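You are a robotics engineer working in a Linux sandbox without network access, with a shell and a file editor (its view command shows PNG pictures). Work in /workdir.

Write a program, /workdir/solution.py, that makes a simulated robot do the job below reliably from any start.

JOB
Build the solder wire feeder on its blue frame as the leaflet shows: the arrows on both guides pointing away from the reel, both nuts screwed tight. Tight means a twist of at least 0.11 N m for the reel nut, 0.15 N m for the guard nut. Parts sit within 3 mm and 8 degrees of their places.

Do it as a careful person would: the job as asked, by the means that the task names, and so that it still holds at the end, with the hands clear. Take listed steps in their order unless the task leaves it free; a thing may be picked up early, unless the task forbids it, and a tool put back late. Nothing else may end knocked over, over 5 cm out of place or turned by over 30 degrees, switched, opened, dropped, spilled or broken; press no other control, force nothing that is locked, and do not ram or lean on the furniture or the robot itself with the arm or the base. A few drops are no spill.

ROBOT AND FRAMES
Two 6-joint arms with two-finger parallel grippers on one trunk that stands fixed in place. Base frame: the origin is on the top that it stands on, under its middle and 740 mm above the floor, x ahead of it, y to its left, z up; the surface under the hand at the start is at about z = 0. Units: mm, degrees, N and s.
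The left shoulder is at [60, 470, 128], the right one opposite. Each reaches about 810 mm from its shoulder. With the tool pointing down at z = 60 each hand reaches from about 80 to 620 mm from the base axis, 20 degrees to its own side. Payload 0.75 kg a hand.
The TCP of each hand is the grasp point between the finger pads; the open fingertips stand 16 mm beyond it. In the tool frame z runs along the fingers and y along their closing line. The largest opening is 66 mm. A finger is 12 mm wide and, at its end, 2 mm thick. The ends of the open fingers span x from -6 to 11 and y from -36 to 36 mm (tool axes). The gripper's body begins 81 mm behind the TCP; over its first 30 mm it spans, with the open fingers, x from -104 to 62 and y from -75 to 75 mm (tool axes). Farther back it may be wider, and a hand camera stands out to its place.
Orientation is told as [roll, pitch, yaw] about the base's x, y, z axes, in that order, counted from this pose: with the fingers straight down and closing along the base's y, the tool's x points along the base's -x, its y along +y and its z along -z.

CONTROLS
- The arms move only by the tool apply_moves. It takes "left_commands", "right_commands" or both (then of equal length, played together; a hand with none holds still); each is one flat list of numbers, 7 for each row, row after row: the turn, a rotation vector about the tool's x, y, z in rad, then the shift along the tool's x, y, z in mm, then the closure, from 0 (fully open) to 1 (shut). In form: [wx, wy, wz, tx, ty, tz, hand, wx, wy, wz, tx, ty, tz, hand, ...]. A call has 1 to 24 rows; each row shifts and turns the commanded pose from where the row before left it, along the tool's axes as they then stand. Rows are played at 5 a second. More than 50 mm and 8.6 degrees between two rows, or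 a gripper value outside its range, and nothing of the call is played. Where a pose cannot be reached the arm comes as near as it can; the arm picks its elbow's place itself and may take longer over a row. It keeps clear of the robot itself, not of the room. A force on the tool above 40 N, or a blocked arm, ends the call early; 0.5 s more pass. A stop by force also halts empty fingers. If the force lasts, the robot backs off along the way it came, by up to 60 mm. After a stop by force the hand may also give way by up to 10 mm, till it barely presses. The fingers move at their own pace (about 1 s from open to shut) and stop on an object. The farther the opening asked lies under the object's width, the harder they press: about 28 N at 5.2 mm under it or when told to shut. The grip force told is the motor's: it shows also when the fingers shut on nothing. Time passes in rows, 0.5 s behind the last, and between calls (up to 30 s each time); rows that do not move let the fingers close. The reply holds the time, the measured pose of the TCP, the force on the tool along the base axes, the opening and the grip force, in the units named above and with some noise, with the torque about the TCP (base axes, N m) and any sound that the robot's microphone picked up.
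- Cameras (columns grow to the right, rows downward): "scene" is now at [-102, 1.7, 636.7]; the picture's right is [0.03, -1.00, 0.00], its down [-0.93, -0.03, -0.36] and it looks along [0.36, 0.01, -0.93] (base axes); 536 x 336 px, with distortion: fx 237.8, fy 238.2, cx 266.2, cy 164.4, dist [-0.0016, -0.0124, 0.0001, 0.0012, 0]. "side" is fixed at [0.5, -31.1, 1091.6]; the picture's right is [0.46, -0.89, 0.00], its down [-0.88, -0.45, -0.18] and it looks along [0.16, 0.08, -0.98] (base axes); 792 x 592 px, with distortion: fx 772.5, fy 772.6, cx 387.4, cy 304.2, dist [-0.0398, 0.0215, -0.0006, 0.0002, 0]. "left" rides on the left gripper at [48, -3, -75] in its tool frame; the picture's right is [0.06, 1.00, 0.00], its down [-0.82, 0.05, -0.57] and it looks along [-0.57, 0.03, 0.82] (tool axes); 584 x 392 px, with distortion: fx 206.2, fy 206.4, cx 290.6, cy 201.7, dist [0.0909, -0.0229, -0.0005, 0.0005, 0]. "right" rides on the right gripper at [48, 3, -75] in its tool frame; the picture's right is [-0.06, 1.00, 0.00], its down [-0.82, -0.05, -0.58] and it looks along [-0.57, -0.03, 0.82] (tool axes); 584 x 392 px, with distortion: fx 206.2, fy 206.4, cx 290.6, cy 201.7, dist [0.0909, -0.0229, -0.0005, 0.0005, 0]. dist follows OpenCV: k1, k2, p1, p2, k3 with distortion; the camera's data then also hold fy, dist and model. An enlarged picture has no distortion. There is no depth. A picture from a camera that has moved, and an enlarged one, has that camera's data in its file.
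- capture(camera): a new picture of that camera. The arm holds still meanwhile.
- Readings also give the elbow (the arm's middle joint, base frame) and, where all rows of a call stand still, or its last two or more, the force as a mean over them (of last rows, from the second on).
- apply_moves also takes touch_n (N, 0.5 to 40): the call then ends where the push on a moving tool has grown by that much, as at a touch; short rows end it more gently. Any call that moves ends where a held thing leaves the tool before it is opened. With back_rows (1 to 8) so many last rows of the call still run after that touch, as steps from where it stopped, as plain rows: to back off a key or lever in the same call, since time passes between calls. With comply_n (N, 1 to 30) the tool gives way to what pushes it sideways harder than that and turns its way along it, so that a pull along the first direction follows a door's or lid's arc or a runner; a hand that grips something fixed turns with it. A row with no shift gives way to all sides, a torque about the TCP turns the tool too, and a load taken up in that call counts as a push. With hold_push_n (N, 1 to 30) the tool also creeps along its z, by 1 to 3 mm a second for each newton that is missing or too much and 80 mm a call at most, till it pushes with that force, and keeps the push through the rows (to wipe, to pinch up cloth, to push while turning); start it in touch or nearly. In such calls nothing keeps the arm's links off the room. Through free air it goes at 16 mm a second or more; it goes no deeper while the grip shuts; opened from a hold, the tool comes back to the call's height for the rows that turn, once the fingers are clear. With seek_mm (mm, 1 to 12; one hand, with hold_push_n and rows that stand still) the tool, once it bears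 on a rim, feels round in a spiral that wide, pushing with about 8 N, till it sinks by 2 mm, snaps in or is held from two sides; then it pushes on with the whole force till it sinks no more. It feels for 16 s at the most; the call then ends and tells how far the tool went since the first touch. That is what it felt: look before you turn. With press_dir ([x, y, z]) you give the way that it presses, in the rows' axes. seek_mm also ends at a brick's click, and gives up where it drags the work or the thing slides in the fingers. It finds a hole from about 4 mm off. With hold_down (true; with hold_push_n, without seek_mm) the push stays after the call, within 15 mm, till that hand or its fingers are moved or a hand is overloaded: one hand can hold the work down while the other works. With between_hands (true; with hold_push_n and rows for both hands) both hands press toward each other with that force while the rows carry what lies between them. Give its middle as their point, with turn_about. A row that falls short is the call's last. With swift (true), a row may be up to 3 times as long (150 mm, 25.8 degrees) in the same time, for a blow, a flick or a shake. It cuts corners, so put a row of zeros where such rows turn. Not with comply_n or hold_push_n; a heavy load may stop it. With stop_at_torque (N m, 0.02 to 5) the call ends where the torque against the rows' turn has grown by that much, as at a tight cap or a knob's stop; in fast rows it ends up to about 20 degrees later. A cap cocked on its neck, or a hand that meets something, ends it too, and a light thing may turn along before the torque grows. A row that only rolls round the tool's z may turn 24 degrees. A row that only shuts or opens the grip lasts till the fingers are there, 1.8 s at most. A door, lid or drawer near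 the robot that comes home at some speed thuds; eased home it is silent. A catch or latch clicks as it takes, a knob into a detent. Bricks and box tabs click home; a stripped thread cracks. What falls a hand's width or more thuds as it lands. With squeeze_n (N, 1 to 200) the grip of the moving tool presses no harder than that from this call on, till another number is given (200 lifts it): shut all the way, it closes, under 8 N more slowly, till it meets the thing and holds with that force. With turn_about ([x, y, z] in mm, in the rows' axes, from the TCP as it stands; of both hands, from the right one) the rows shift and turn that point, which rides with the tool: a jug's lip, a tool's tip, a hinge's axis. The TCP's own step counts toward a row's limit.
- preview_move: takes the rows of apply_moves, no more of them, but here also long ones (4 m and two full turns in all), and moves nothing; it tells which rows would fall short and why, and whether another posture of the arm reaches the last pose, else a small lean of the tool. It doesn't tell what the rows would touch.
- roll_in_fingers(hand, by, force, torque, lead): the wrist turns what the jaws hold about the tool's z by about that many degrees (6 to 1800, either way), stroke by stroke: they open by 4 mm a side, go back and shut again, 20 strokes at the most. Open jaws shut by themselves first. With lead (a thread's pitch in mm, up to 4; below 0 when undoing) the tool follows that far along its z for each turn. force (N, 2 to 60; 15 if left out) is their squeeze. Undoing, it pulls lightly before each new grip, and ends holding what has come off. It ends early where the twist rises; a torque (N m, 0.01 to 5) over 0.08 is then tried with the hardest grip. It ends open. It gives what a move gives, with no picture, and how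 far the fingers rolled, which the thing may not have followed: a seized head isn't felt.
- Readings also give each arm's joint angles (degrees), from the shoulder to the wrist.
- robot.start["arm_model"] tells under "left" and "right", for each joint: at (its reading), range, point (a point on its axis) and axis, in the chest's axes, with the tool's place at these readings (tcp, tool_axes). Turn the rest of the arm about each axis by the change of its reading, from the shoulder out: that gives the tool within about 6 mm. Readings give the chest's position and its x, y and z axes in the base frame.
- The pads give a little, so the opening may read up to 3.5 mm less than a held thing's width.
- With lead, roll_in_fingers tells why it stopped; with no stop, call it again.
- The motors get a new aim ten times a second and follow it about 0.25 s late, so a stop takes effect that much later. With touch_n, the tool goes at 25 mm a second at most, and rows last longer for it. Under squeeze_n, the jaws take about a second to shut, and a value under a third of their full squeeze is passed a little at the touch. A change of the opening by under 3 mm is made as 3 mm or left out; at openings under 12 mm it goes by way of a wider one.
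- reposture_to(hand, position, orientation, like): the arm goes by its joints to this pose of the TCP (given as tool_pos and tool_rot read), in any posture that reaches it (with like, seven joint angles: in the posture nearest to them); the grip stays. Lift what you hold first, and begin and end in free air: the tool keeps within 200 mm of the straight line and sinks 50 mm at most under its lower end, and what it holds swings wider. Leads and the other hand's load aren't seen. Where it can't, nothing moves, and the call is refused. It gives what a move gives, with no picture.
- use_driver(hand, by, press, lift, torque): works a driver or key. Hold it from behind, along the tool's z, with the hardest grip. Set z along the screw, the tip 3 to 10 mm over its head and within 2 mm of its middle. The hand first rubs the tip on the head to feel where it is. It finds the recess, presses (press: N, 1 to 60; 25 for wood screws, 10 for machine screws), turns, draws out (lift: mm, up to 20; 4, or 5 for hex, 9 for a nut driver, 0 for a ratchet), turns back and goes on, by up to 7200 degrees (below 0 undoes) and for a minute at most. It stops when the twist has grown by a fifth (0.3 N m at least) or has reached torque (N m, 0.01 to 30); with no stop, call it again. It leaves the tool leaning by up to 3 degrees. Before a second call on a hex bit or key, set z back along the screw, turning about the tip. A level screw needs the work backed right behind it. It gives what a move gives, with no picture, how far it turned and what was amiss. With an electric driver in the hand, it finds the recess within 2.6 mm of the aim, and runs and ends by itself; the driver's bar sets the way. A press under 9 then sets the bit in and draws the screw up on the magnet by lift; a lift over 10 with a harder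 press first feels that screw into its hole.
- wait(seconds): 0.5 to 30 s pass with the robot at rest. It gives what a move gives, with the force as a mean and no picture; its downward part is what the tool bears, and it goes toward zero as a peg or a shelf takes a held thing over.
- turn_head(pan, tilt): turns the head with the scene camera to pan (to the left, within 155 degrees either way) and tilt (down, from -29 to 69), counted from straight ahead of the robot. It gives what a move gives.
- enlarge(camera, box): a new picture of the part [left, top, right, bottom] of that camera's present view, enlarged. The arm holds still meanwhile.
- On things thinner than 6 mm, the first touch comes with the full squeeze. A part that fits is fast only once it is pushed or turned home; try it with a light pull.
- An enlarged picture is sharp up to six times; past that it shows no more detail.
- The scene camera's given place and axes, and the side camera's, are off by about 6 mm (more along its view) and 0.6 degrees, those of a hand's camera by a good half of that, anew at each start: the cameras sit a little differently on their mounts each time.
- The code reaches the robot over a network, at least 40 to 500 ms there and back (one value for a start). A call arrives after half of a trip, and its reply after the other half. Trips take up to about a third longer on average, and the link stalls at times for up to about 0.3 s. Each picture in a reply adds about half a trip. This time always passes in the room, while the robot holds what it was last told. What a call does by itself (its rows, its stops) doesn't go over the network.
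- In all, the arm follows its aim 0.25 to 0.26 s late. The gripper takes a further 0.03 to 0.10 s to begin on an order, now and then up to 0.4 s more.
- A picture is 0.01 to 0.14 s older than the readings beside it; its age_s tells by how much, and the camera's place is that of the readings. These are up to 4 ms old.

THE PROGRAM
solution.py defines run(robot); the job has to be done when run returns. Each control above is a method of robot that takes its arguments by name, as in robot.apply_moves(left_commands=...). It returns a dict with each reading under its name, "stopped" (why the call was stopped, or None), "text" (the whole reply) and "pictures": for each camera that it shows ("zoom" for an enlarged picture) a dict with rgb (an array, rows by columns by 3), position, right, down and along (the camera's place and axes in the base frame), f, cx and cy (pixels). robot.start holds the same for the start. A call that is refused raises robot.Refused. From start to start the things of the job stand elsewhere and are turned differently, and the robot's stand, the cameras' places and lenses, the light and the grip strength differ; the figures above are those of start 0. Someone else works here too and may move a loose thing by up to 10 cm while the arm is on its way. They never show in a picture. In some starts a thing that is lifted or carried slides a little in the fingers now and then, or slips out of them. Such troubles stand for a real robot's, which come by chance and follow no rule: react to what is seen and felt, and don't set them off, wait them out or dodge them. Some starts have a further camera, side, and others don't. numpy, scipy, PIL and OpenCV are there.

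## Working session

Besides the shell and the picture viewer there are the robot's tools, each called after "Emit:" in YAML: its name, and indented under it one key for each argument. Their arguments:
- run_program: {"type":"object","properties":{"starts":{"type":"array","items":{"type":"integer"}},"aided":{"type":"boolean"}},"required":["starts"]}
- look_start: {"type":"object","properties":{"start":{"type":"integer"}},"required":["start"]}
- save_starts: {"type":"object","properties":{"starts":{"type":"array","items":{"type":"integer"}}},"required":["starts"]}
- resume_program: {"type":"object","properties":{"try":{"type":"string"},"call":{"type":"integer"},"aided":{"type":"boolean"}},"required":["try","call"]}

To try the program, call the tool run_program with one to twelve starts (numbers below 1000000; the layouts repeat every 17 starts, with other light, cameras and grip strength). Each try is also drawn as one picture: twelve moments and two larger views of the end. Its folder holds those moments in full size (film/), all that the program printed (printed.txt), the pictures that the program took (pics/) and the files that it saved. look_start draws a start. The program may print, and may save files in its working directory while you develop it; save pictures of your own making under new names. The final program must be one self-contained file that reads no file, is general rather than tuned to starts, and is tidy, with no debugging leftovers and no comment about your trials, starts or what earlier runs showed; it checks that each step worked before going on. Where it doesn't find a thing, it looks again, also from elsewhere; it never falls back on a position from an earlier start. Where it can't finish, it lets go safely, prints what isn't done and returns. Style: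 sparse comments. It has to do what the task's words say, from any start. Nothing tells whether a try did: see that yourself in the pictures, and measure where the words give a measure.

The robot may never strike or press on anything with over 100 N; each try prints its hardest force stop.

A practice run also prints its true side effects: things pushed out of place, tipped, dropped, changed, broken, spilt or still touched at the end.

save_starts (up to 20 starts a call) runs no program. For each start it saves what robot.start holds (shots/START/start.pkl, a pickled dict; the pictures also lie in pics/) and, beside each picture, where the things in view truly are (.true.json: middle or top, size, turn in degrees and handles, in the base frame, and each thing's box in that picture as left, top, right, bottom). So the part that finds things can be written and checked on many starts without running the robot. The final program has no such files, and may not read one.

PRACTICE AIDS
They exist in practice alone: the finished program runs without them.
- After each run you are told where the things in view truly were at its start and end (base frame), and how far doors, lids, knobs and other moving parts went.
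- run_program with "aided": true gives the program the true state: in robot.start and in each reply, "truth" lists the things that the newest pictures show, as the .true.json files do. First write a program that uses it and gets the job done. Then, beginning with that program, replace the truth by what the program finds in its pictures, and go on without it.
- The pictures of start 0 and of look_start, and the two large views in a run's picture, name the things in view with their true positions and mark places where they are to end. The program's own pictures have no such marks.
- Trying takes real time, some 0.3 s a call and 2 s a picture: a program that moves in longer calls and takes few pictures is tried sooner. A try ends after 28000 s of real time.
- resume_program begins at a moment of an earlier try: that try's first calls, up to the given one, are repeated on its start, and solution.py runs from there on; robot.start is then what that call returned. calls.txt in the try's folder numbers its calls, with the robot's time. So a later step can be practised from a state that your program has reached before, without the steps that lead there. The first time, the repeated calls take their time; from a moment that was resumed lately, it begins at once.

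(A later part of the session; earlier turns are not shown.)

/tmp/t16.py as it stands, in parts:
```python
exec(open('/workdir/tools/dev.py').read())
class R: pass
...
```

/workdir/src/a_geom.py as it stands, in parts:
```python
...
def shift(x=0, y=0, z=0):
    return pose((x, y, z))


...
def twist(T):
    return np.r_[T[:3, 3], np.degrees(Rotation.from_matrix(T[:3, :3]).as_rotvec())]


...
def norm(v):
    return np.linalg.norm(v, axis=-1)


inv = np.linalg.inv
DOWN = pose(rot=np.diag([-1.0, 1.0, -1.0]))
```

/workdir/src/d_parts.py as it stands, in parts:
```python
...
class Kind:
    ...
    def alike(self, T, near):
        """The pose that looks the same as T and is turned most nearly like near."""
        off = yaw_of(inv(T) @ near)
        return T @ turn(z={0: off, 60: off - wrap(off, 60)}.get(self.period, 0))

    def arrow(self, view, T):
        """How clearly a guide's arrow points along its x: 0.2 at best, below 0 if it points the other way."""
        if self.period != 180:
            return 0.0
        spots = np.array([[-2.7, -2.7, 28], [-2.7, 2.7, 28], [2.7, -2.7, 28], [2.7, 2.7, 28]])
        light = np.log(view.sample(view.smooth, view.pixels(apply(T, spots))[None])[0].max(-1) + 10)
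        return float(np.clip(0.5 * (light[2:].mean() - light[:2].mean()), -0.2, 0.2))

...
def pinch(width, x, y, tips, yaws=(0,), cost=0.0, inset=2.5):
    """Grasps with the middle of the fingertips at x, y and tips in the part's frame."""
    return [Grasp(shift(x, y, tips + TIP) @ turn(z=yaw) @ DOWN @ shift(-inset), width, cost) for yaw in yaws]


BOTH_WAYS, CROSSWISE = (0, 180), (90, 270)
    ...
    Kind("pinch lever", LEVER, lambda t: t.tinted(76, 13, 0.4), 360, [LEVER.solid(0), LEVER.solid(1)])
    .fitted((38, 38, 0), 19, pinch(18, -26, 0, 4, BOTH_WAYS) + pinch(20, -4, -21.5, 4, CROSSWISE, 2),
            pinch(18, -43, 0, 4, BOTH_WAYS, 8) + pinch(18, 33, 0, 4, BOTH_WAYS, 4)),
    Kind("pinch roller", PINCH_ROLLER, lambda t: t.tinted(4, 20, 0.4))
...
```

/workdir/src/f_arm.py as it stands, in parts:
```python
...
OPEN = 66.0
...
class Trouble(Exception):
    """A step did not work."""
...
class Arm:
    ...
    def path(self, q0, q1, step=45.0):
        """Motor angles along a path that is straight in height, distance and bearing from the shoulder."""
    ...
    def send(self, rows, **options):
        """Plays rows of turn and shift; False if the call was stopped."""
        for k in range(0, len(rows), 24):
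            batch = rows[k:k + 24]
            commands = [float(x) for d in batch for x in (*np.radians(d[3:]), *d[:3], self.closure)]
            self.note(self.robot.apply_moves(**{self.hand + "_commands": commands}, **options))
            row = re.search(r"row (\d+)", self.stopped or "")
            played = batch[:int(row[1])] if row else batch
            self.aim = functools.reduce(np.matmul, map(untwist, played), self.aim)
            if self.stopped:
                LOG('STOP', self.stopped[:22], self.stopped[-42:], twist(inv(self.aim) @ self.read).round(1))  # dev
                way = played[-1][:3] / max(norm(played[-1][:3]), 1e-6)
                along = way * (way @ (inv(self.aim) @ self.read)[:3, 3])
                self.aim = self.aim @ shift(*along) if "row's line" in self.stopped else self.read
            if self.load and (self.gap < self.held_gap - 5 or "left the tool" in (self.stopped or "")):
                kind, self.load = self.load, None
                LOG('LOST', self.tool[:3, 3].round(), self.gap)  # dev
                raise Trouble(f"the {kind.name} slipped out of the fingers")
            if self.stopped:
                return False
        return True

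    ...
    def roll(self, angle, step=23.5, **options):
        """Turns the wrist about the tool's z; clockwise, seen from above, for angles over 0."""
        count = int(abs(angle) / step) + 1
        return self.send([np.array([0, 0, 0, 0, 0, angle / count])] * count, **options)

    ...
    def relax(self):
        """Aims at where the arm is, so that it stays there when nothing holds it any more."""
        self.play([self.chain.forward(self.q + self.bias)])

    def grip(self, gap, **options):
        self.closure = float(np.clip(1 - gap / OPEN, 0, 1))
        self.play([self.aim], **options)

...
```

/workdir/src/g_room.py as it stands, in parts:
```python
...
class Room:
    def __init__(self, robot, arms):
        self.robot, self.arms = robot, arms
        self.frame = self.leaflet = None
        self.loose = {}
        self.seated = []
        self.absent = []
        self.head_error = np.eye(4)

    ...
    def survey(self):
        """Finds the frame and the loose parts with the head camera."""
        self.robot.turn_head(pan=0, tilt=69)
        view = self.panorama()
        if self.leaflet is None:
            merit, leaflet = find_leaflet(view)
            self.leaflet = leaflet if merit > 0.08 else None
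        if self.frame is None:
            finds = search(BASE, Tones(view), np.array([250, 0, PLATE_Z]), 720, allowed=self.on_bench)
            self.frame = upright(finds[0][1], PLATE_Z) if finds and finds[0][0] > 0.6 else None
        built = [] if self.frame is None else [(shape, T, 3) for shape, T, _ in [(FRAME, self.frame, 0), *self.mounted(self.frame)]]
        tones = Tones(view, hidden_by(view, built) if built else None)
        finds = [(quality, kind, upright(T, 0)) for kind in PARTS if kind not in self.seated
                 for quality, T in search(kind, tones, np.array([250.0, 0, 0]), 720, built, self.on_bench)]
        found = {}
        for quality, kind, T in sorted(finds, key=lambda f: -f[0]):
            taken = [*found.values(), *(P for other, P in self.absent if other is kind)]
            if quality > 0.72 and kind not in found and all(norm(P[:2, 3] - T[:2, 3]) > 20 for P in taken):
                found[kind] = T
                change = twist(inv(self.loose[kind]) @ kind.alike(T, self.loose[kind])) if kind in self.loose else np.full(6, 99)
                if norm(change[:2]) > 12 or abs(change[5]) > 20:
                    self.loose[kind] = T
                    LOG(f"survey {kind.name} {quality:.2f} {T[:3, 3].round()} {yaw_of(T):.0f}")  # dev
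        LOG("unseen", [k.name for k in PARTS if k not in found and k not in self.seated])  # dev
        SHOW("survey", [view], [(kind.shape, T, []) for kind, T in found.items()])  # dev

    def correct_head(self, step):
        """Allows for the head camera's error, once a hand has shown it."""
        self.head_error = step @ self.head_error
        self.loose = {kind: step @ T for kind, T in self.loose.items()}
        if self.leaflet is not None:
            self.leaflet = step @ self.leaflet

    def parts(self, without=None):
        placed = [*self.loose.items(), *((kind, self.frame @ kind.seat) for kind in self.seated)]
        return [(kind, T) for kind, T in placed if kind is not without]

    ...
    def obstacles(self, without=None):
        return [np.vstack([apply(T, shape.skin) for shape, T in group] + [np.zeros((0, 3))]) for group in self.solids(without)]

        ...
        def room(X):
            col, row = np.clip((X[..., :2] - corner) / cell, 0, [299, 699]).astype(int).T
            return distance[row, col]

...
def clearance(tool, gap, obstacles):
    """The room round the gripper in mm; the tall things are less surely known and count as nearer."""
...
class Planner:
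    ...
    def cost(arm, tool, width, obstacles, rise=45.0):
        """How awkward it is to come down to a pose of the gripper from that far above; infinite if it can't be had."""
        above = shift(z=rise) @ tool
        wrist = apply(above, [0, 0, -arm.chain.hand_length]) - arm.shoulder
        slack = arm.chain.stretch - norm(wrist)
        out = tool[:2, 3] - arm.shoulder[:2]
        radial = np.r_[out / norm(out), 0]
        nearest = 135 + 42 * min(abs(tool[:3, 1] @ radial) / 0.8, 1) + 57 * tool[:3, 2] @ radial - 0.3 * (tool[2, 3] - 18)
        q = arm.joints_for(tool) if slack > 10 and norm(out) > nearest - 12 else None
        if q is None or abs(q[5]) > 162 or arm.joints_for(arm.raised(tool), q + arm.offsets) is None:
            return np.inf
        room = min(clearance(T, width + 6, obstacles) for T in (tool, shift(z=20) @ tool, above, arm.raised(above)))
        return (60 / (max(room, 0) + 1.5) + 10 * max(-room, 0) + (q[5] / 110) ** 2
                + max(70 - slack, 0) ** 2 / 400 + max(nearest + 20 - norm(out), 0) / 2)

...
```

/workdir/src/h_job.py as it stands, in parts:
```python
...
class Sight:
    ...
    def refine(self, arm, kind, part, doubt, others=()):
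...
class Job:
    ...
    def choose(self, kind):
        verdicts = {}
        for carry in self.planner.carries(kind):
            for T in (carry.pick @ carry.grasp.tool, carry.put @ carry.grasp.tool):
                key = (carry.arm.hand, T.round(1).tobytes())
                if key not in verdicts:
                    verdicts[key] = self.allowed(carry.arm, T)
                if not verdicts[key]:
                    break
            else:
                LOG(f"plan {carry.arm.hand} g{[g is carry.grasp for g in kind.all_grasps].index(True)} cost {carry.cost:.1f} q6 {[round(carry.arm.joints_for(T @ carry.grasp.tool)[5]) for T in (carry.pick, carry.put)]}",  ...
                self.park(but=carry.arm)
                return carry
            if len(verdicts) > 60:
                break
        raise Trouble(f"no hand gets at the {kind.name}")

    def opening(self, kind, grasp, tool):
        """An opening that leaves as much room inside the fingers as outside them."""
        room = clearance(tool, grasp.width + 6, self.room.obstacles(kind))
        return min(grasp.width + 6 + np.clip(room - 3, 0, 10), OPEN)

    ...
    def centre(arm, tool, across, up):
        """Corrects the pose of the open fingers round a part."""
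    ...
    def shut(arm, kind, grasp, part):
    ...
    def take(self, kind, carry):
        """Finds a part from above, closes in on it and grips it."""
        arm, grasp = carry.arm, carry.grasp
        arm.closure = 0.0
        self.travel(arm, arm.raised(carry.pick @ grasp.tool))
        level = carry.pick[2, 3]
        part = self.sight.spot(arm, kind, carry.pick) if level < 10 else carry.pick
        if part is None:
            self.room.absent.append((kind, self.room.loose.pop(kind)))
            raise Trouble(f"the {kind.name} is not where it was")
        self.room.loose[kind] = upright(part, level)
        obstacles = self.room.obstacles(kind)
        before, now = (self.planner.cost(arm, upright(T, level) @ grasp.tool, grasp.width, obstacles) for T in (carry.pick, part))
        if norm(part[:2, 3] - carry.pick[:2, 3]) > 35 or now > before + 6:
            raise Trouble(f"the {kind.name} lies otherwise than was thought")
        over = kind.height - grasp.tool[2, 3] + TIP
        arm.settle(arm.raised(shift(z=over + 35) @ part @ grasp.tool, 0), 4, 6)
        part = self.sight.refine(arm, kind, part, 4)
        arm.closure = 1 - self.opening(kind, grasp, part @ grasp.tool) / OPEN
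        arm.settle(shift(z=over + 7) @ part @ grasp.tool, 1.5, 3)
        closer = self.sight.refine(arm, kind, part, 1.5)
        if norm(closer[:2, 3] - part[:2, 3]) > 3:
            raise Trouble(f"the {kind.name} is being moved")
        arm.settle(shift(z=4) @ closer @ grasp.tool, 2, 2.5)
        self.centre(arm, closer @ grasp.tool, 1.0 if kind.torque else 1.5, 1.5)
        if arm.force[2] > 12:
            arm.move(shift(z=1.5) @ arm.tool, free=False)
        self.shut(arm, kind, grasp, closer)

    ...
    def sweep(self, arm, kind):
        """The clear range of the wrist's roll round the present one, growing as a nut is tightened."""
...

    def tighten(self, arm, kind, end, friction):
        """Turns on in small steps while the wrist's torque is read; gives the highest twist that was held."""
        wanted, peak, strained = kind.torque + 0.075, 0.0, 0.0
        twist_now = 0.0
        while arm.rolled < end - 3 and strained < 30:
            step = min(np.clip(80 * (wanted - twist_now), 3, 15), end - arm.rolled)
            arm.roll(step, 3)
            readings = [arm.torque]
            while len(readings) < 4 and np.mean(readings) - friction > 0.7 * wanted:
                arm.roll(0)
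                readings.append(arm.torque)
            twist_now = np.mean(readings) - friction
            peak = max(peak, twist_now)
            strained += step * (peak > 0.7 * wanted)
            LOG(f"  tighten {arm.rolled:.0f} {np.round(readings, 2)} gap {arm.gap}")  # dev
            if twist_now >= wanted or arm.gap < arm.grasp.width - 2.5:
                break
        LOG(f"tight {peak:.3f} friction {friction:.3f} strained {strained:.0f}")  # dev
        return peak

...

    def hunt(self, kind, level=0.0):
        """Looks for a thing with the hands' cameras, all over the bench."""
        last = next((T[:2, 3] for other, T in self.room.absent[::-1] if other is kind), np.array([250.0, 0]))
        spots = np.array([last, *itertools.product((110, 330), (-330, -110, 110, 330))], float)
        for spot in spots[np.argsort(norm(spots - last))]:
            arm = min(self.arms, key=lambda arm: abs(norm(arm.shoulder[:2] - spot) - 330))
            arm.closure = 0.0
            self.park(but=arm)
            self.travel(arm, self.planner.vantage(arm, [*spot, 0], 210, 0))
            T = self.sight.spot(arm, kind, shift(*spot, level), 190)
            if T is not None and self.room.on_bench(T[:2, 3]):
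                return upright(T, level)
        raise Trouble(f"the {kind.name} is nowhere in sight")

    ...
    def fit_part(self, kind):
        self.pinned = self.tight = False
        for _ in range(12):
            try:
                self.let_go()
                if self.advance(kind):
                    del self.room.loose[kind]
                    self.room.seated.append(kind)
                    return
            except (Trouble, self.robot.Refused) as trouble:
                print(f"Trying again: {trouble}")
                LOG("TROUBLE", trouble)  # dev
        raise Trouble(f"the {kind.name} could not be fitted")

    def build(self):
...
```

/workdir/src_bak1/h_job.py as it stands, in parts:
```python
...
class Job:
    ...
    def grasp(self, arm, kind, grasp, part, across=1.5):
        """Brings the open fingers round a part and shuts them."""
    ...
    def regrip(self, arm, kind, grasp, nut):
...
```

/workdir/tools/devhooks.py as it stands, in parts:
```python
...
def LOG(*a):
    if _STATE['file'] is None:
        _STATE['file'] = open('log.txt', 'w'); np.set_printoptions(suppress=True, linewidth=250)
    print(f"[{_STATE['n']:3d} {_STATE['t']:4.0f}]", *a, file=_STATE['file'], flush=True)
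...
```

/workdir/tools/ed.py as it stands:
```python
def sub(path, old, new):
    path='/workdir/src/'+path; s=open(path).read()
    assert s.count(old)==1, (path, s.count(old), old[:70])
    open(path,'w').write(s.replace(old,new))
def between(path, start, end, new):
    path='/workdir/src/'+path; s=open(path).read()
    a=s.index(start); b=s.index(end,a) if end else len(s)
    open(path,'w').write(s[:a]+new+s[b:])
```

```bash
cd /workdir && grep -h "torque grew" -r runs/0*/calls.txt runs/0*/log.txt | cut -c1-330 | awk '{print length($0), $0}' | sort -rn | head -2; cat > /tmp/e1.py <<'EOF'
import sys; sys.path.insert(0,'/workdir/tools')
from ed import *
G='g_room.py'; H='h_job.py'; P='d_parts.py'; A='f_arm.py'
sub(G,'''        self.loose = {}
        self.seated = []''','''        self.loose, self.glimpsed = {}, {}
        self.seated = []''')
between(G,'''                change = twist(inv(self.loose[kind])''','''                    self.loose[kind] = T
''','''                if kind not in self.loose or all(kind.differs(T, old[kind]) for old in (self.loose, self.glimpsed) if kind in old):
''')
sub(G,'''        LOG("unseen",''','''        self.glimpsed = found
        LOG("unseen",''')
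sub(G,'''        self.loose = {kind: step @ T for kind, T in self.loose.items()}
''','''        self.loose, self.glimpsed = ({kind: step @ T for kind, T in known.items()} for known in (self.loose, self.glimpsed))
''')
sub(G,'''    def parts(self, without=None):''','''    def forget(self, kind):
        """Notes that a part is not where it was thought to be."""
        self.absent.append((kind, self.loose.pop(kind)))

    def parts(self, without=None):''')
sub(G,'clearance(T, width + 6, obstacles)','clearance(T, width + 4, obstacles)')
sub(P,'''    def arrow(self, view, T):''','''    def differs(self, T, old):
        change = twist(inv(old) @ self.alike(T, old))
        return norm(change[:2]) > 10 or abs(change[5]) > 20

    def arrow(self, view, T):''')
sub(P,'''pinch(18, -26, 0, 4, BOTH_WAYS) + pinch(20, -4, -21.5, 4, CROSSWISE, 2),
            pinch(18, -43, 0, 4, BOTH_WAYS, 8) + pinch(18, 33, 0, 4, BOTH_WAYS, 4)),''','''pinch(40.5, -4, -11.25, 4.5, BOTH_WAYS, -18) + pinch(20, -4, -21.5, 4, CROSSWISE, 8),
            pinch(18, -26, 0, 4, BOTH_WAYS, 6) + pinch(18, 33, 0, 4, BOTH_WAYS, 10)),''')
sub(H,'''            self.room.absent.append((kind, self.room.loose.pop(kind)))
''','''            self.room.forget(kind)
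''')
sub(H,'''        raise Trouble(f"no hand gets at the {kind.name}")''','''        self.room.forget(kind)
        raise Trouble(f"no hand gets at the {kind.name}")''')
sub(H,'''        room = clearance(tool, grasp.width + 6, self.room.obstacles(kind))
        return min(grasp.width + 6 + np.clip(room - 3, 0, 10), OPEN)''','''        room = clearance(tool, grasp.width + 4, self.room.obstacles(kind))
        return min(grasp.width + 4 + np.clip(room - 2, 0, 12), OPEN)''')
between(H,'    def tighten(','    def hunt(','''    def regrip(self, arm, kind, roll):
        """Lets go of a nut, turns the wrist back to that roll and grips the nut again, well centred."""
        grasp, nut, arm.load = arm.grasp, arm.tool @ arm.held, None
        arm.relax()
        arm.grip(grasp.width + 12)
        self.centre(arm, nut @ inv(arm.held), 2.5, 3)
        arm.roll(roll - arm.rolled)
        nut = self.sight.refine(arm, kind, kind.alike(nut, arm.tool @ DOWN), 1.5)
        LOG("nut", twist(inv(self.sight.frame @ kind.seat) @ nut).round(1))  # dev
        dragged = shift(*(nut - self.sight.frame @ kind.seat)[:2, 3])
        if norm(dragged[:2, 3]) > 2:
            self.sight.frame, self.room.frame = dragged @ self.sight.frame, dragged @ self.room.frame
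        self.centre(arm, nut @ grasp.tool, 1.0, 2)
        self.shut(arm, kind, grasp, nut)

    def screw(self, arm, kind):
        """Runs a nut down its stud in strokes of the wrist; then turns on slowly, till the twist is well over its measure."""
        arm.relax()
        start, end = self.sweep(arm, kind)
        margins, snug, turned = [0.07, 0.07, 0.05, 0.03, 0.02], False, 0.0
        while turned < 5000 and margins:
            first = arm.rolled
            if snug:
                arm.roll(min(47.9, end - first), 2, stop_at_torque=kind.torque + margins[0])
                LOG(f"tighten {margins[0]} {first:.0f} {arm.rolled:.0f} Tz {arm.torque} F {arm.force} gap {arm.gap}")  # dev
                if "torque" in (arm.stopped or ""):
                    return
                snug = False
            else:
                snug = not arm.roll(end - first, 13, stop_at_torque=0.1)
                LOG(f"stroke {first:.0f} {arm.rolled:.0f} Tz {arm.torque} F {arm.force} gap {arm.gap}")  # dev
                margins = margins[snug and arm.rolled - first < 30:]
            turned += max(arm.rolled - first, 30)
            self.regrip(arm, kind, start)
        raise Trouble(f"the {kind.name} does not get tight")

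''')
sub(A,"LOG('STOP', self.stopped[:22], self.stopped[-42:],","LOG('STOP', self.stopped[:22], self.stopped[32:62], '..', self.stopped[-42:],")
sub(H,'''        for _ in range(12):
            try:''','''        troubles = 0  # dev
        for _ in range(12):
            if troubles >= 4: break  # dev
            try:''')
sub(H,'''                LOG("TROUBLE", trouble)  # dev
''','''                LOG("TROUBLE", trouble)  # dev
                troubles += 1  # dev
''')
EOF
python3 /tmp/e1.py && python3 tools/build.py && cat /tmp/t16.py | head -50
```

```text
198 [ 43  327] fwd q6 -101.5 pos [140.4, 8.9, 94.6] F [0.2, -0.1, 0.7] T [-0.02, -0.07, -0.23] gap 24.4 26.0 stopped in row 3 (right hand): the torque grew by the amount asked; the commanded pose is  []
195 [ 38  322] fwd q6 50.0 pos [137.6, 8.9, 94.8] F [-1.3, 0.7, 2.6] T [0.01, -0.09, -0.11] gap 24.4 25.7 stopped in row 11 (right hand): the torque grew by the amount asked; the commanded pose is []
1632 lines
exec(open('/workdir/tools/dev.py').read())
class R: pass
for S in [int(a) for a in sys.argv[1:]] or range(17):
    r=R(); r.start=pickle.load(open(f'/workdir/shots/{S}/start.pkl','rb'))
    arms=[Arm(r,'left'),Arm(r,'right')]; room=Room(r,arms); pl=Planner(room)
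    t=truth_of(S); room.frame=t['feeder frame']
    room.loose={k:t[k.name] for k in PARTS}
    if 'leaflet' in t: L=t['leaflet']; room.leaflet=L@turn(z=90)@shift(-96,0,0)
    out=[]; t0=time.time()
    for k in PARTS:
        s=''
        for n in range(3):
            c=next(pl.carries(k),None)
            if c is None: s+='NONE'; break
            gi=[i for i,g in enumerate(k.all_grasps) if g is c.grasp][0]
            ob=room.obstacles(k); cl=clearance(c.pick@c.grasp.tool,c.grasp.width+6,ob)
            s+=f"{c.arm.hand[0].upper()}{gi if gi else ''}:{c.cost:.0f}"+(f"(cl{cl:.0f})" if cl<5 else '')
            if c.final: break
            s+=f"@{c.put[0,3]:.0f},{c.put[1,3]:.0f}>"; room.loose[k]=c.put
        out.append(s); del room.loose[k]; room.seated.append(k)
    print(S,f'{time.time()-t0:.0f}s',' '.join(out),flush=True)
```

```bash
cd /workdir && python3 /tmp/t16.py 2>&1 | cut -c1-200
```

```text
0 5s L:22 R:13 L2:14 L7:29@260,190>L:11 R1:11 R1:15 R:11 L:11 L:7 L:10
1 8s L:8 R:21@170,-50>L:14 L2:12 R1:18 R9:28@160,-50>L:13 R:15 R:11 L:10 L:6 L:12
2 4s L11:14@301,400>L:6 L:17 R1:16 R1:14 L:10 R:14 R:10 L:9 L:7 L:10
3 14s L:-3@191,40>R1:7 R:13 R1:15 R1:11 R:11 R1:11 R:9 L:17@190,40>R:9 L:14@160,50>R:7 L2:23@150,50>R:11
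4 2s L1:11 R:13 R1:14 L:17 R:13 R1:11 L:10 L:9 L:7 L:14
5 17s L11:14@74,250>L1:7 R:20@250,-30>L:14 R:21@250,-30>L1:13 L:14 R1:24@280,-10>L:11 R:21@314,-10>L1:14 R:18@250,-30>L:10 L:11 L:5 L:9
6 14s L1:7 R:27@360,0>L:17 R2:28@120,-90>L1:19 L1:13 R1:23@140,-30>L1:15 R1:26@139,-87>L1:17 R:24@120,-90>L:15 L:8 L:5 L:11
7 9s L1:7 R:14 R2:14 L1:16 R:16 R1:18 R:11 L:17@170,30>R:11 R:22(cl2) L:19@160,50>R:12
8 17s L1:17 R:24@320,0>L:14 R2:22@320,0>L2:14 R1:26@260,-240>R:19 R1:24@330,0>L:13 R:23@316,0>L:15 R:19@150,-60>L:11 L:7 L:5 L:9
9 5s L1:8 R:12 R1:13 L8:25@200,140>L1:11 R:10 R:18 R:9 R:20 L:10 L:10
10 8s L3:24 R:18 L2:14 R1:20 L:12 R1:20@167,-51>L1:13 L1:23@280,330>L:10 L:7 L:5 L:9
11 2s L:6 R:12 R1:14 R1:18 R1:13 R1:12 R:11 L:8 L:6 L:10
12 12s L:11 L:18 R:22@160,-50>L2:15 R1:20@160,-50>L:12 R1:18 R1:22@141,-57>L:13 R:16@160,-50>L:9 L:9 L:12 L:10
13 11s L:8 R:22@160,-50>L:14 R1:20 R1:24 R10:35@160,-50>L:11 R1:16 R:11 L:9 L:6 L:11
14 2s L:8 R:14 R1:13 L1:12 R1:13 R1:16 R:8 L:12 L:11 L:14
15 19s L10:6@199,50>R:10 R:13 L1:16 R1:11 R:12 R:12 R:8 L:20@220,60>R:13 L:17@160,60>R:9 L:20@240,50>R:13
16 11s L:7 L:12 L2:13 R1:18@240,-20>L:12 R1:19@260,-20>L:12 R:21@301,3>L:12 R:15@260,-20>L:10 L:10 L:5 L:10
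```

Emit:
run_program:
  starts: [0,1,2,3,5,12]

```text
start 0: the program ran to its end; ended at 641 s after 589 calls; force stops 0; side effects: none; picture: runs/022_start0/film.png
truly, at the start (base frame, mm): feeder frame middle [161.0, 27.0, 46.0], turned -93.0 degrees; cork brake disc middle [319.0, 338.0, 6.0], turned 90.0 degrees; wire reel middle [107.0, 189.0, 18.0], turned 138.0 degrees; pinch lever middle [212.0, 419.0, 13.0], turned 114.0 degrees; drive roller middle [306.0, 23.0, 8.0], turned -45.0 degrees; pinch roller middle [98.0, -141.0, 8.0], turned 74.0 degrees; inlet guide middle [8.0, 132.0, 14.0], turned 153.0 degrees; outlet guide middle [219.0, -160.0, 14.0], turned -83.0 degrees; roller guard middle [307.0, -246.0, 7.0], turned -171.0 degrees; reel nut middle [187.0, 242.0, 10.0], turned 171.0 degrees; guard nut middle [42.0, -161.0, 10.0], turned -105.0 degrees; leaflet middle [473.0, 64.0, 133.0], turned -89.0 degrees; terminal block middle [519.0, -298.0, 13.0], turned -95.0 degrees; terminal block middle [522.0, -371.0, 13.0], turned -85.0 degrees; terminal block middle [517.0, -439.0, 13.0], turned -91.0 degrees
truly, at the end (base frame, mm): feeder frame middle [161.0, 27.0, 46.0], turned -93.0 degrees; cork brake disc middle [319.0, 338.0, 6.0], turned 90.0 degrees; wire reel middle [107.0, 189.0, 18.0], turned 138.0 degrees; pinch lever middle [189.0, -13.0, 45.0], turned -93.0 degrees; drive roller middle [147.0, -6.0, 50.0], turned 27.0 degrees; pinch roller middle [174.0, -8.0, 50.0], turned 26.0 degrees; inlet guide middle [163.0, 32.0, 46.0], turned -93.0 degrees; outlet guide middle [158.0, -53.0, 46.0], turned -93.0 degrees; roller guard middle [147.0, -10.0, 68.0], turned -93.0 degrees; reel nut middle [187.0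, 242.0, 10.0], turned 171.0 degrees; guard nut middle [80.0, 8.0, 12.0], turned 118.0 degrees; corner bracket middle [468.0, 504.0, 22.0], turned -92.0 degrees; corner bracket middle [467.0, 558.0, 22.0], turned -89.0 degrees; spare bracket bin middle [490.0, 560.0, 35.0], turned -88.0 degrees; corner bracket middle [467.0, 610.0, 22.0], turned -93.0 degrees; corner bracket middle [513.0, 510.0, 22.0], turned -85.0 degrees
Trying again: the guard nut is not where it was
Trying again: the guard nut is not where it was
Trying again: the guard nut lies otherwise than was thought
Trying again: the guard nut is not where it was
Stopped: the guard nut could not be fitted
Not done: guard nut, cork brake disc, wire reel, reel nut

start 1: the program ran to its end; ended at 801 s after 633 calls; force stops 0; side effects: none; picture: runs/022_start1/film.png
truly, at the start (base frame, mm): feeder frame middle [251.0, 66.0, 46.0], turned -7.0 degrees; cork brake disc middle [178.0, 256.0, 6.0], turned 2.0 degrees; wire reel middle [95.0, 289.0, 18.0], turned -152.0 degrees; pinch lever middle [304.0, 341.0, 13.0], turned -168.0 degrees; drive roller middle [292.0, 209.0, 8.0], turned -40.0 degrees; pinch roller middle [303.0, -337.0, 8.0], turned 40.0 degrees; inlet guide middle [206.0, -168.0, 14.0], turned -127.0 degrees; outlet guide middle [88.0, -63.0, 14.0], turned 166.0 degrees; roller guard middle [385.0, -95.0, 7.0], turned -33.0 degrees; reel nut middle [208.0, 429.0, 10.0], turned -85.0 degrees; guard nut middle [319.0, -256.0, 10.0], turned 140.0 degrees; leaflet middle [562.0, 85.0, 133.0], turned -88.0 degrees; terminal block middle [619.0, -298.0, 13.0], turned -95.0 degrees; terminal block middle [622.0, -371.0, 13.0], turned -85.0 degrees
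truly, at the end (base frame, mm): feeder frame middle [251.0, 66.0, 46.0], turned -7.0 degrees; cork brake disc middle [178.0, 256.0, 6.0], turned 2.0 degrees; wire reel middle [95.0, 289.0, 18.0], turned -152.0 degrees; pinch lever middle [293.0, 91.0, 45.0], turned -8.0 degrees; drive roller middle [283.0, 50.0, 50.0], turned -68.0 degrees; pinch roller middle [287.0, 77.0, 50.0], turned 65.0 degrees; inlet guide middle [246.0, 68.0, 46.0], turned -7.0 degrees; outlet guide middle [331.0, 58.0, 46.0], turned -7.0 degrees; roller guard middle [287.0, 50.0, 68.0], turned -7.0 degrees; reel nut middle [208.0, 429.0, 10.0], turned -85.0 degrees; guard nut middle [243.0, 69.0, 71.0], turned -28.0 degrees
Trying again: the guard nut is not where it was
Trying again: the guard nut is not where it was
Trying again: the guard nut is not where it was
Trying again: the guard nut is not where it was
Stopped: the guard nut could not be fitted
Not done: guard nut, cork brake disc, wire reel, reel nut

start 2: the program crashed; ended at 615 s after 568 calls; force stops 0; side effects: wf guard nut is still touched; picture: runs/022_start2/film.png
truly, at the start (base frame, mm): feeder frame middle [246.0, 39.0, 46.0], turned 3.0 degrees; cork brake disc middle [211.0, 292.0, 6.0], turned -97.0 degrees; wire reel middle [162.0, 162.0, 18.0], turned -127.0 degrees; pinch lever middle [202.0, 444.0, 13.0], turned 118.0 degrees; drive roller middle [219.0, -186.0, 8.0], turned -143.0 degrees; pinch roller middle [125.0, -58.0, 8.0], turned 104.0 degrees; inlet guide middle [69.0, -257.0, 14.0], turned -42.0 degrees; outlet guide middle [296.0, 276.0, 14.0], turned -27.0 degrees; roller guard middle [325.0, -99.0, 7.0], turned -66.0 degrees; reel nut middle [358.0, 252.0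, 10.0], turned 75.0 degrees; guard nut middle [40.0, -196.0, 10.0], turned 24.0 degrees; corner bracket middle [518.0, 504.0, 22.0], turned -92.0 degrees; corner bracket middle [517.0, 558.0, 22.0], turned -89.0 degrees; spare bracket bin middle [540.0, 560.0, 35.0], turned -88.0 degrees; corner bracket middle [563.0, 510.0, 22.0], turned -85.0 degrees; terminal block middle [569.0, -298.0, 13.0], turned -95.0 degrees
truly, at the end (base frame, mm): feeder frame middle [244.0, 31.0, 46.0], turned -1.0 degrees; cork brake disc middle [211.0, 292.0, 6.0], turned -97.0 degrees; wire reel middle [162.0, 162.0, 18.0], turned -127.0 degrees; pinch lever middle [282.0, 61.0, 45.0], turned -1.0 degrees; drive roller middle [278.0, 19.0, 50.0], turned -121.0 degrees; pinch roller middle [278.0, 46.0, 50.0], turned 45.0 degrees; inlet guide middle [239.0, 33.0, 46.0], turned -1.0 degrees; outlet guide middle [324.0, 32.0, 46.0], turned 0.0 degrees; roller guard middle [282.0, 19.0, 69.0], turned -1.0 degrees; reel nut middle [358.0, 252.0, 10.0], turned 75.0 degrees; guard nut middle [278.0, -14.0, 85.0], turned -48.0 degrees; leaflet middle [505.0, 64.0, 133.0], turned -89.0 degrees; corner bracket middle [518.0, 504.0, 22.0], turned -92.0 degrees; terminal block middle [569.0, -298.0, 13.0], turned -95.0 degrees; corner bracket middle [517.0, 558.0, 22.0], turned -89.0 degrees; corner bracket middle [517.0, 610.0, 22.0], turned -93.0 degrees
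Traceback (most recent call last):
  File "solution.py", line 1597, in run
    step()
    ~~~~^^
  File "solution.py", line 1585, in build
    self.fit_part(kind)
    ~~~~~~~~~~~~~^^^^^^
  File "solution.py", line 1564, in fit_part
    if self.advance(kind):
       ~~~~~~~~~~~~^^^^^^
  File "solution.py", line 1552, in advance
    self.screw(arm, kind)
    ~~~~~~~~~~^^^^^^^^^^^
  File "solution.py", line 1485, in screw
    margins = margins[snug and arm.rolled - first < 30:]
              ~~~~~~~^^^^^^^^^^^^^^^^^^^^^^^^^^^^^^^^^^^
TypeError: slice indices must be integers or None or have an __index__ method

start 3: the program crashed; ended at 524 s after 479 calls; force stops 0; side effects: wf guard nut is still touched; picture: runs/022_start3/film.png
truly, at the start (base frame, mm): feeder frame middle [310.0, -77.0, 46.0], turned -149.0 degrees; cork brake disc middle [201.0, 192.0, 6.0], turned 56.0 degrees; wire reel middle [290.0, 222.0, 18.0], turned 39.0 degrees; pinch lever middle [397.0, 289.0, 13.0], turned -126.0 degrees; drive roller middle [133.0, -342.0, 8.0], turned -80.0 degrees; pinch roller middle [381.0, -221.0, 8.0], turned 172.0 degrees; inlet guide middle [302.0, -343.0, 14.0], turned -89.0 degrees; outlet guide middle [114.0, -239.0, 14.0], turned 56.0 degrees; roller guard middle [422.0, -360.0, 7.0], turned 173.0 degrees; reel nut middle [88.0, 335.0, 10.0], turned 153.0 degrees; guard nut middle [246.0, -226.0, 10.0], turned -122.0 degrees; corner bracket middle [567.0, 458.0, 22.0], turned -89.0 degrees; corner bracket middle [567.0, 510.0, 22.0], turned -93.0 degrees; corner bracket middle [568.0, 405.0, 22.0], turned -92.0 degrees; spare bracket bin middle [590.0, 460.0, 35.0], turned -88.0 degrees; corner bracket middle [610.0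, 462.0, 22.0], turned -85.0 degrees
truly, at the end (base frame, mm): feeder frame middle [302.0, -77.0, 46.0], turned -145.0 degrees; cork brake disc middle [201.0, 192.0, 6.0], turned 56.0 degrees; wire reel middle [290.0, 222.0, 18.0], turned 39.0 degrees; pinch lever middle [289.0, -124.0, 45.0], turned -145.0 degrees; drive roller middle [268.0, -87.0, 50.0], turned -27.0 degrees; pinch roller middle [283.0, -109.0, 50.0], turned -137.0 degrees; inlet guide middle [308.0, -76.0, 46.0], turned -145.0 degrees; outlet guide middle [238.0, -125.0, 46.0], turned -145.0 degrees; roller guard middle [264.0, -89.0, 69.0], turned -145.0 degrees; reel nut middle [88.0, 335.0, 10.0], turned 153.0 degrees; guard nut middle [249.0, -60.0, 85.0], turned -69.0 degrees; leaflet middle [565.0, -45.0, 133.0], turned -85.0 degrees
Traceback (most recent call last):
  File "solution.py", line 1597, in run
    step()
    ~~~~^^
  File "solution.py", line 1585, in build
    self.fit_part(kind)
    ~~~~~~~~~~~~~^^^^^^
  File "solution.py", line 1564, in fit_part
    if self.advance(kind):
       ~~~~~~~~~~~~^^^^^^
  File "solution.py", line 1552, in advance
    self.screw(arm, kind)
    ~~~~~~~~~~^^^^^^^^^^^
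  File "solution.py", line 1485, in screw
    margins = margins[snug and arm.rolled - first < 30:]
              ~~~~~~~^^^^^^^^^^^^^^^^^^^^^^^^^^^^^^^^^^^
TypeError: slice indices must be integers or None or have an __index__ method

start 5: the program crashed; ended at 795 s after 707 calls; force stops 0; side effects: wf guard nut is still touched; picture: runs/022_start5/film.png
truly, at the start (base frame, mm): feeder frame middle [181.0, 89.0, 46.0], turned 57.0 degrees; cork brake disc middle [365.0, 52.0, 6.0], turned -67.0 degrees; wire reel middle [326.0, 262.0, 18.0], turned 31.0 degrees; pinch lever middle [128.0, 334.0, 13.0], turned 172.0 degrees; drive roller middle [285.0, -227.0, 8.0], turned 145.0 degrees; pinch roller middle [313.0, -76.0, 8.0], turned -6.0 degrees; inlet guide middle [325.0, 160.0, 14.0], turned -65.0 degrees; outlet guide middle [422.0, -241.0, 14.0], turned 12.0 degrees; roller guard middle [181.0, -194.0, 7.0], turned 118.0 degrees; reel nut middle [307.0, 409.0, 10.0], turned 88.0 degrees; guard nut middle [397.0, -103.0, 10.0], turned 36.0 degrees; leaflet middle [563.0, 29.0, 133.0], turned -93.0 degrees; terminal block middle [619.0, -298.0, 13.0], turned -95.0 degrees
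truly, at the end (base frame, mm): feeder frame middle [183.0, 96.0, 46.0], turned 61.0 degrees; cork brake disc middle [365.0, 52.0, 6.0], turned -67.0 degrees; wire reel middle [326.0, 262.0, 18.0], turned 31.0 degrees; pinch lever middle [175.0, 144.0, 45.0], turned 61.0 degrees; drive roller middle [209.0, 121.0, 50.0], turned -178.0 degrees; pinch roller middle [186.0, 133.0, 50.0], turned -6.0 degrees; inlet guide middle [179.0, 93.0, 46.0], turned 61.0 degrees; outlet guide middle [219.0, 167.0, 46.0], turned 61.0 degrees; roller guard middle [212.0, 124.0, 69.0], turned 61.0 degrees; reel nut middle [307.0, 409.0, 10.0], turned 88.0 degrees; guard nut middle [239.0, 105.0, 85.0], turned 131.0 degrees; leaflet middle [563.0, 29.0, 133.0], turned -93.0 degrees
Trying again: the outlet guide lies otherwise than was thought
Traceback (most recent call last):
  File "solution.py", line 1597, in run
    step()
    ~~~~^^
  File "solution.py", line 1585, in build
    self.fit_part(kind)
    ~~~~~~~~~~~~~^^^^^^
  File "solution.py", line 1564, in fit_part
    if self.advance(kind):
       ~~~~~~~~~~~~^^^^^^
  File "solution.py", line 1552, in advance
    self.screw(arm, kind)
    ~~~~~~~~~~^^^^^^^^^^^
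  File "solution.py", line 1485, in screw
    margins = margins[snug and arm.rolled - first < 30:]
              ~~~~~~~^^^^^^^^^^^^^^^^^^^^^^^^^^^^^^^^^^^
TypeError: slice indices must be integers or None or have an __index__ method

start 12: the program crashed; ended at 734 s after 657 calls; force stops 0; side effects: wf guard nut is still touched; picture: runs/022_start12/film.png
truly, at the start (base frame, mm): feeder frame middle [233.0, 133.0, 46.0], turned -92.0 degrees; cork brake disc middle [305.0, 318.0, 6.0], turned 70.0 degrees; wire reel middle [267.0, -52.0, 18.0], turned -93.0 degrees; pinch lever middle [84.0, 118.0, 13.0], turned 62.0 degrees; drive roller middle [133.0, -113.0, 8.0], turned 52.0 degrees; pinch roller middle [326.0, 199.0, 8.0], turned -3.0 degrees; inlet guide middle [347.0, -177.0, 14.0], turned -66.0 degrees; outlet guide middle [394.0, -100.0, 14.0], turned 117.0 degrees; roller guard middle [388.0, -258.0, 7.0], turned -104.0 degrees; reel nut middle [207.0, 422.0, 10.0], turned 173.0 degrees; guard nut middle [221.0, -224.0, 10.0], turned -21.0 degrees; leaflet middle [554.0, 87.0, 133.0], turned -85.0 degrees
truly, at the end (base frame, mm): feeder frame middle [221.0, 142.0, 46.0], turned -100.0 degrees; cork brake disc middle [305.0, 318.0, 6.0], turned 70.0 degrees; wire reel middle [267.0, -52.0, 18.0], turned -93.0 degrees; pinch lever middle [245.0, 100.0, 45.0], turned -100.0 degrees; drive roller middle [204.0, 111.0, 50.0], turned -160.0 degrees; pinch roller middle [230.0, 107.0, 50.0], turned 17.0 degrees; inlet guide middle [224.0, 147.0, 46.0], turned -100.0 degrees; outlet guide middle [210.0, 64.0, 46.0], turned -100.0 degrees; roller guard middle [203.0, 107.0, 69.0], turned -99.0 degrees; reel nut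 middle [207.0, 422.0, 10.0], turned 173.0 degrees; guard nut middle [171.0, 116.0, 85.0], turned -117.0 degrees; leaflet middle [554.0, 87.0, 133.0], turned -85.0 degrees
Trying again: the drive roller slipped out of the fingers
Trying again: the inlet guide lies otherwise than was thought
Traceback (most recent call last):
  File "solution.py", line 1597, in run
    step()
    ~~~~^^
  File "solution.py", line 1585, in build
    self.fit_part(kind)
    ~~~~~~~~~~~~~^^^^^^
  File "solution.py", line 1564, in fit_part
    if self.advance(kind):
       ~~~~~~~~~~~~^^^^^^
  File "solution.py", line 1552, in advance
    self.screw(arm, kind)
    ~~~~~~~~~~^^^^^^^^^^^
  File "solution.py", line 1485, in screw
    margins = margins[snug and arm.rolled - first < 30:]
              ~~~~~~~^^^^^^^^^^^^^^^^^^^^^^^^^^^^^^^^^^^
TypeError: slice indices must be integers or None or have an __index__ method
```

```bash
cd /workdir; cat tools/lg.sh; for s in 0 1; do echo "--- $s"; W=170 tools/lg.sh 022_start$s "===== guard nut" "settle|survey|parked|unseen" | head -50; done
```

```text
#!/bin/bash
# lg.sh run [from-pattern] [grep -v pattern]
sed -n "/${2:-=====}/,\$p" /workdir/runs/$1/log.txt | grep -Ev "${3:-settle}" | sed 's/ sd \[[^]]*\]//; s/  */ /g; s/\[ /[/g; s/ \]/]/g; s/-0\.\([] ]\)/0\1/g; s/\.\([] ]\)/\1/g; s/ moved//; s/ n[0-9]* / /; s/ arrow 0.00//' | cut -c1-${W:-170}
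--- 0
[451 484] ===== guard nut
[466 491] plan right g0 cost 10.5 q6 [-57, -48] 
[468 501] spot [(1.05, array([-3., 5., -3]))]
[470 503] refine 0.64 [-2.3 -0.1 2.6 0 0.2 0] z -0.8
[473 505] refine 0.63 [-0.1 -0.4 0.3 0.1 0.1 0] z -0.5
[474 507] centre 0 [1.7 0.3 -4.6 0 0 0.2] F [0 0.5 2] z 28.1
[475 507] centre 1 [1.5 -0.2 0.1 0.2 -0.1 0.1] F [0.1 0.7 2.8] z 23.4
[476 508] centre 2 [0.5 1.5 2 -0.4 -0.1 -0.4] F [-0.4 -2.9 -0.4] z 21.4
[477 509] centre 3 [0.1 0.4 -0.5 0.1 -0.3 -0.6] F [-0.6 -0.9 -2.8] z 24.0
[478 510] gripped gap 24.3 of 25.4, [0 -1.2 0.6]
[480 511] held 0.63 [0 0.2 0.9 0 0.2 0] gap 24.3
[482 514] held 0.71 [0.1 0 -0.1 0 0.2 0] gap 24.3
[483 514] frame 0.68/0.67 [-0.1 -0.3 0.8 0 -0.2 0.1]
[487 518] held 0.70 [0 0 0 0 0 0] gap 24.3
[488 518] frame 0.70/0.69 [0 0.6 -0.4 -0.1 -0.1 0]
[491 522] in [0.2 0.5 7.9 -0.2 -0.1 0] F [-0.9 1.5 2.3]
[492 522] held 0.68 [0 0 0 -0.1 0 0] gap 24.3
[493 524] STOP stopped in row 3 (righ he force on the tool changed b . e row's line, as far along as the tool got [-3.1 0.6 -5.8 -0.1 -0.3 -0.1]
[493 524] down [0.6 0.7 5.1 -0.4 -0.6 -0.1] F [-0.7 0.2 -0.2]
[494 525] down [0.6 0.7 5.1 -0.4 -0.6 -0.1] F [-0.2 -0.8 7.5]
[495 525] held 0.69 [0.1 0 -0.3 0 1.2 0] gap 24.3
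[496 525] frame 0.71/0.70 [0.4 -0.3 0.1 0 -0.1 0.3]
[496 525] seat [0.6 0.3 5.1 -0.5 0.6 -0.3]
[499 526] sweep [-59 151] -49
[500 530] stroke -49 151 Tz 0.06 F [0.2 3.8 -1.2] gap 24.3
[502 532] centre 0 [0.8 -0.2 -4.1 -0.2 0.6 0.3] F [1.9 2.1 -1.5] z 117.2
[503 533] centre 1 [1.1 -0.6 -4.2 -0.1 0.7 0.1] F [-0.2 0.4 -0.9] z 117.4
[504 534] centre 2 [1.2 -0.6 -4.4 -0.1 0.7 0.1] F [-0.6 1.3 -1.2] z 117.6
[505 535] centre 3 [1.2 -0.6 -4.5 -0.1 0.7 0.1] F [0 1 -1.1] z 117.7
[508 538] refine 0.12 [-0.6 -3.9 0.9 0.1 0 0] z 89.1
[508 538] TROUBLE the guard nut is not where it was
[510 538] frame 0.67/0.65 [-0.2 -0.3 -0.2 0 0.1 0.1]
[510 538] check guard nut 0.11 [-0.1 -0.3 -0.9 -4 0.2 0]
[513 545] frame 0.58/0.54 [0.3 -0.8 -0.3 -0.2 -0.2 0.1]
[513 545] check guard nut 0.14 [-0.2 -0.1 0 2.1 -2.1 0]
[516 548] frame 0.61/0.52 [0.3 0.5 -0.3 -0.1 0.1 -0.2]
[516 548] check guard nut 0.11 [0.3 0 -2.8 0.6 1.9 0]
[531 556] plan right g0 cost 10.7 q6 [-56, -48] 
[533 566] spot []
[533 566] TROUBLE the guard nut is not where it was
[549 583] frame 0.60/0.59 [-0.5 -0.5 1 0.2 0 0.2]
[549 583] check guard nut 0.17 [0.4 -0.1 -4.2 -0.3 1.6 0]
[552 586] frame 0.61/0.56 [0 0.4 -0.4 -0.2 0 0]
[552 586] check guard nut 0.08 [-0.1 0.9 -0.7 1.7 0.6 0]
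[555 589] frame 0.54/0.53 [0.8 -0.4 0.6 0 -0.1 -0.1]
[555 589] check guard nut 0.16 [0.5 -0.5 -3.9 -1.7 1.6 0]
[557 593] spot [(0.77, array([41., 170., -6]))]
[560 604] preview left hand would fall short: row 19 (row 19: the arm would meet the robot's body; short by 19.0 mm and 0.0 degrees; no clear posture reaches the last pos
[561 604] preview left hand would fall short: row 19 (row 19: the arm would meet the robot's body; short by 26.0 mm and 0.0 degrees; no clear posture reaches the last pos
[562 604] preview left hand would fall short: row 15 (row 15: the arm would meet the robot's body; short by 12.0 mm and 1.0 degrees; no clear posture reaches the last pos
--- 1
[479 597] ===== guard nut
[494 605] plan right g0 cost 11.2 q6 [24, 118] 
[496 615] spot [(1.04, array([-4., 0., -3]))]
[498 617] refine 0.63 [-0.6 1 2 0 0.1 0] z -1.4
[500 618] refine 0.59 [0.2 -0.1 0.1 0 0.1 0] z -1.3
[501 620] centre 0 [0.6 0.1 -3.7 0 -0.1 -0.2] F [-0.5 0.4 2.2] z 26.4
[502 621] centre 1 [-0.1 -0.7 0.8 -0.2 0.2 0.4] F [-0.2 0.2 1.7] z 21.9
[503 622] gripped gap 24.8 of 25.4, [-0.8 0.5 1.9]
[505 624] held 0.62 [-0.2 0.3 -0.6 -0.2 -0.2 0] gap 24.8
[507 628] held 0.67 [-0.2 0 0 -0.1 0.1 0] gap 24.8
[508 628] frame 0.58/0.58 [-0.1 -0.4 0 -0.6 -0.5 0.2]
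[510 630] held 0.67 [0 0 0 -0.1 0 0] gap 24.8
[511 630] frame 0.60/0.60 [0.1 0.2 -0.4 -0.5 -0.4 0]
[513 632] held 0.68 [0.1 0 -0.1 -0.1 0.1 0] gap 24.8
[514 632] frame 0.63/0.62 [-0.4 0 0.3 -0.1 0 -0.1]
[517 637] STOP stopped in row 4 (righ he force on the tool changed b . e row's line, as far along as the tool got [-0.7 -1.3 5.2 0.5 -0.6 -0.4]
[517 637] in [-0.2 0.5 9.2 0.4 0.1 0] F [1.2 -0.6 0]
[518 637] held 0.65 [-0.1 0 0.1 0 -0.1 0] gap 24.8
[519 639] down [0 1.1 8.7 0.6 0.2 0] F [1 1.2 9.7]
[520 639] held 0.67 [0 0 0 0 0 0] gap 24.8
[521 639] frame 0.59/0.59 [0.4 0.4 0.2 0 0.2 0]
[521 639] seat [-0.2 0.4 8.7 0.7 0.1 0]
[524 641] sweep [-151 159] 119
[525 644] stroke 119 158 Tz 0.08 F [2.6 4.1 -0.2] gap 24.8
[527 646] centre 0 [0.4 -2.1 -5.5 0 -0.1 -0.1] F [-0.3 -1.9 -2.4] z 121.4
[528 647] centre 1 [2.6 -1.3 -5.4 -0.2 0.4 -0.2] F [1.4 5 1.1] z 121.2
[529 648] centre 2 [0.2 -2.3 -6.1 0 -0.1 -0.5] F [-0.2 -1.4 -2] z 122.0
[530 649] centre 3 [2.3 -1.3 -6.3 -0.3 0.4 -0.5] F [1.9 4.1 0.2] z 122.1
[533 654] refine 0.08 [0.5 -2.1 0.1 0 0 0] z 93.4
[533 654] TROUBLE the guard nut is not where it was
[535 654] frame 0.64/0.64 [-0.1 -0.5 -0.3 0.2 0.1 0.2]
[535 654] check guard nut 0.08 [0 0 -0.6 -2.9 0.2 0]
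[539 663] frame 0.63/0.48 [0.2 0.4 -0.3 0 0.1 0]
[539 663] check guard nut 0.14 [-0.3 -0.7 -2.3 1.7 -1 0]
[542 669] frame 0.61/0.58 [-0.3 -0.1 0.1 0.1 0.2 0]
[542 669] check guard nut 0.13 [-0.2 0.2 2.8 1.4 -1.4 0]
[557 678] plan right g0 cost 11.2 q6 [24, 118] 
[559 688] spot []
[559 688] TROUBLE the guard nut is not where it was
[575 704] frame 0.76/0.68 [1.8 2.5 -0.1 0 -0.1 1]
[575 704] check guard nut 0.10 [-0.3 0.2 -2.9 -1.3 -1.6 0]
[578 708] frame 0.69/0.54 [0 0.4 -0.2 0 0.1 -0.1]
[578 708] check guard nut 0.14 [0.3 0 -2.2 0 1.6 0]
[581 713] frame 0.65/0.59 [-0.2 -0.4 0.9 0.1 -0.1 -0.1]
[581 713] check guard nut 0.10 [0.1 0.4 -1 -2.9 1 0]
[585 722] spot []
[587 724] spot []
[589 726] spot []
[591 729] spot []
[593 732] spot []
```

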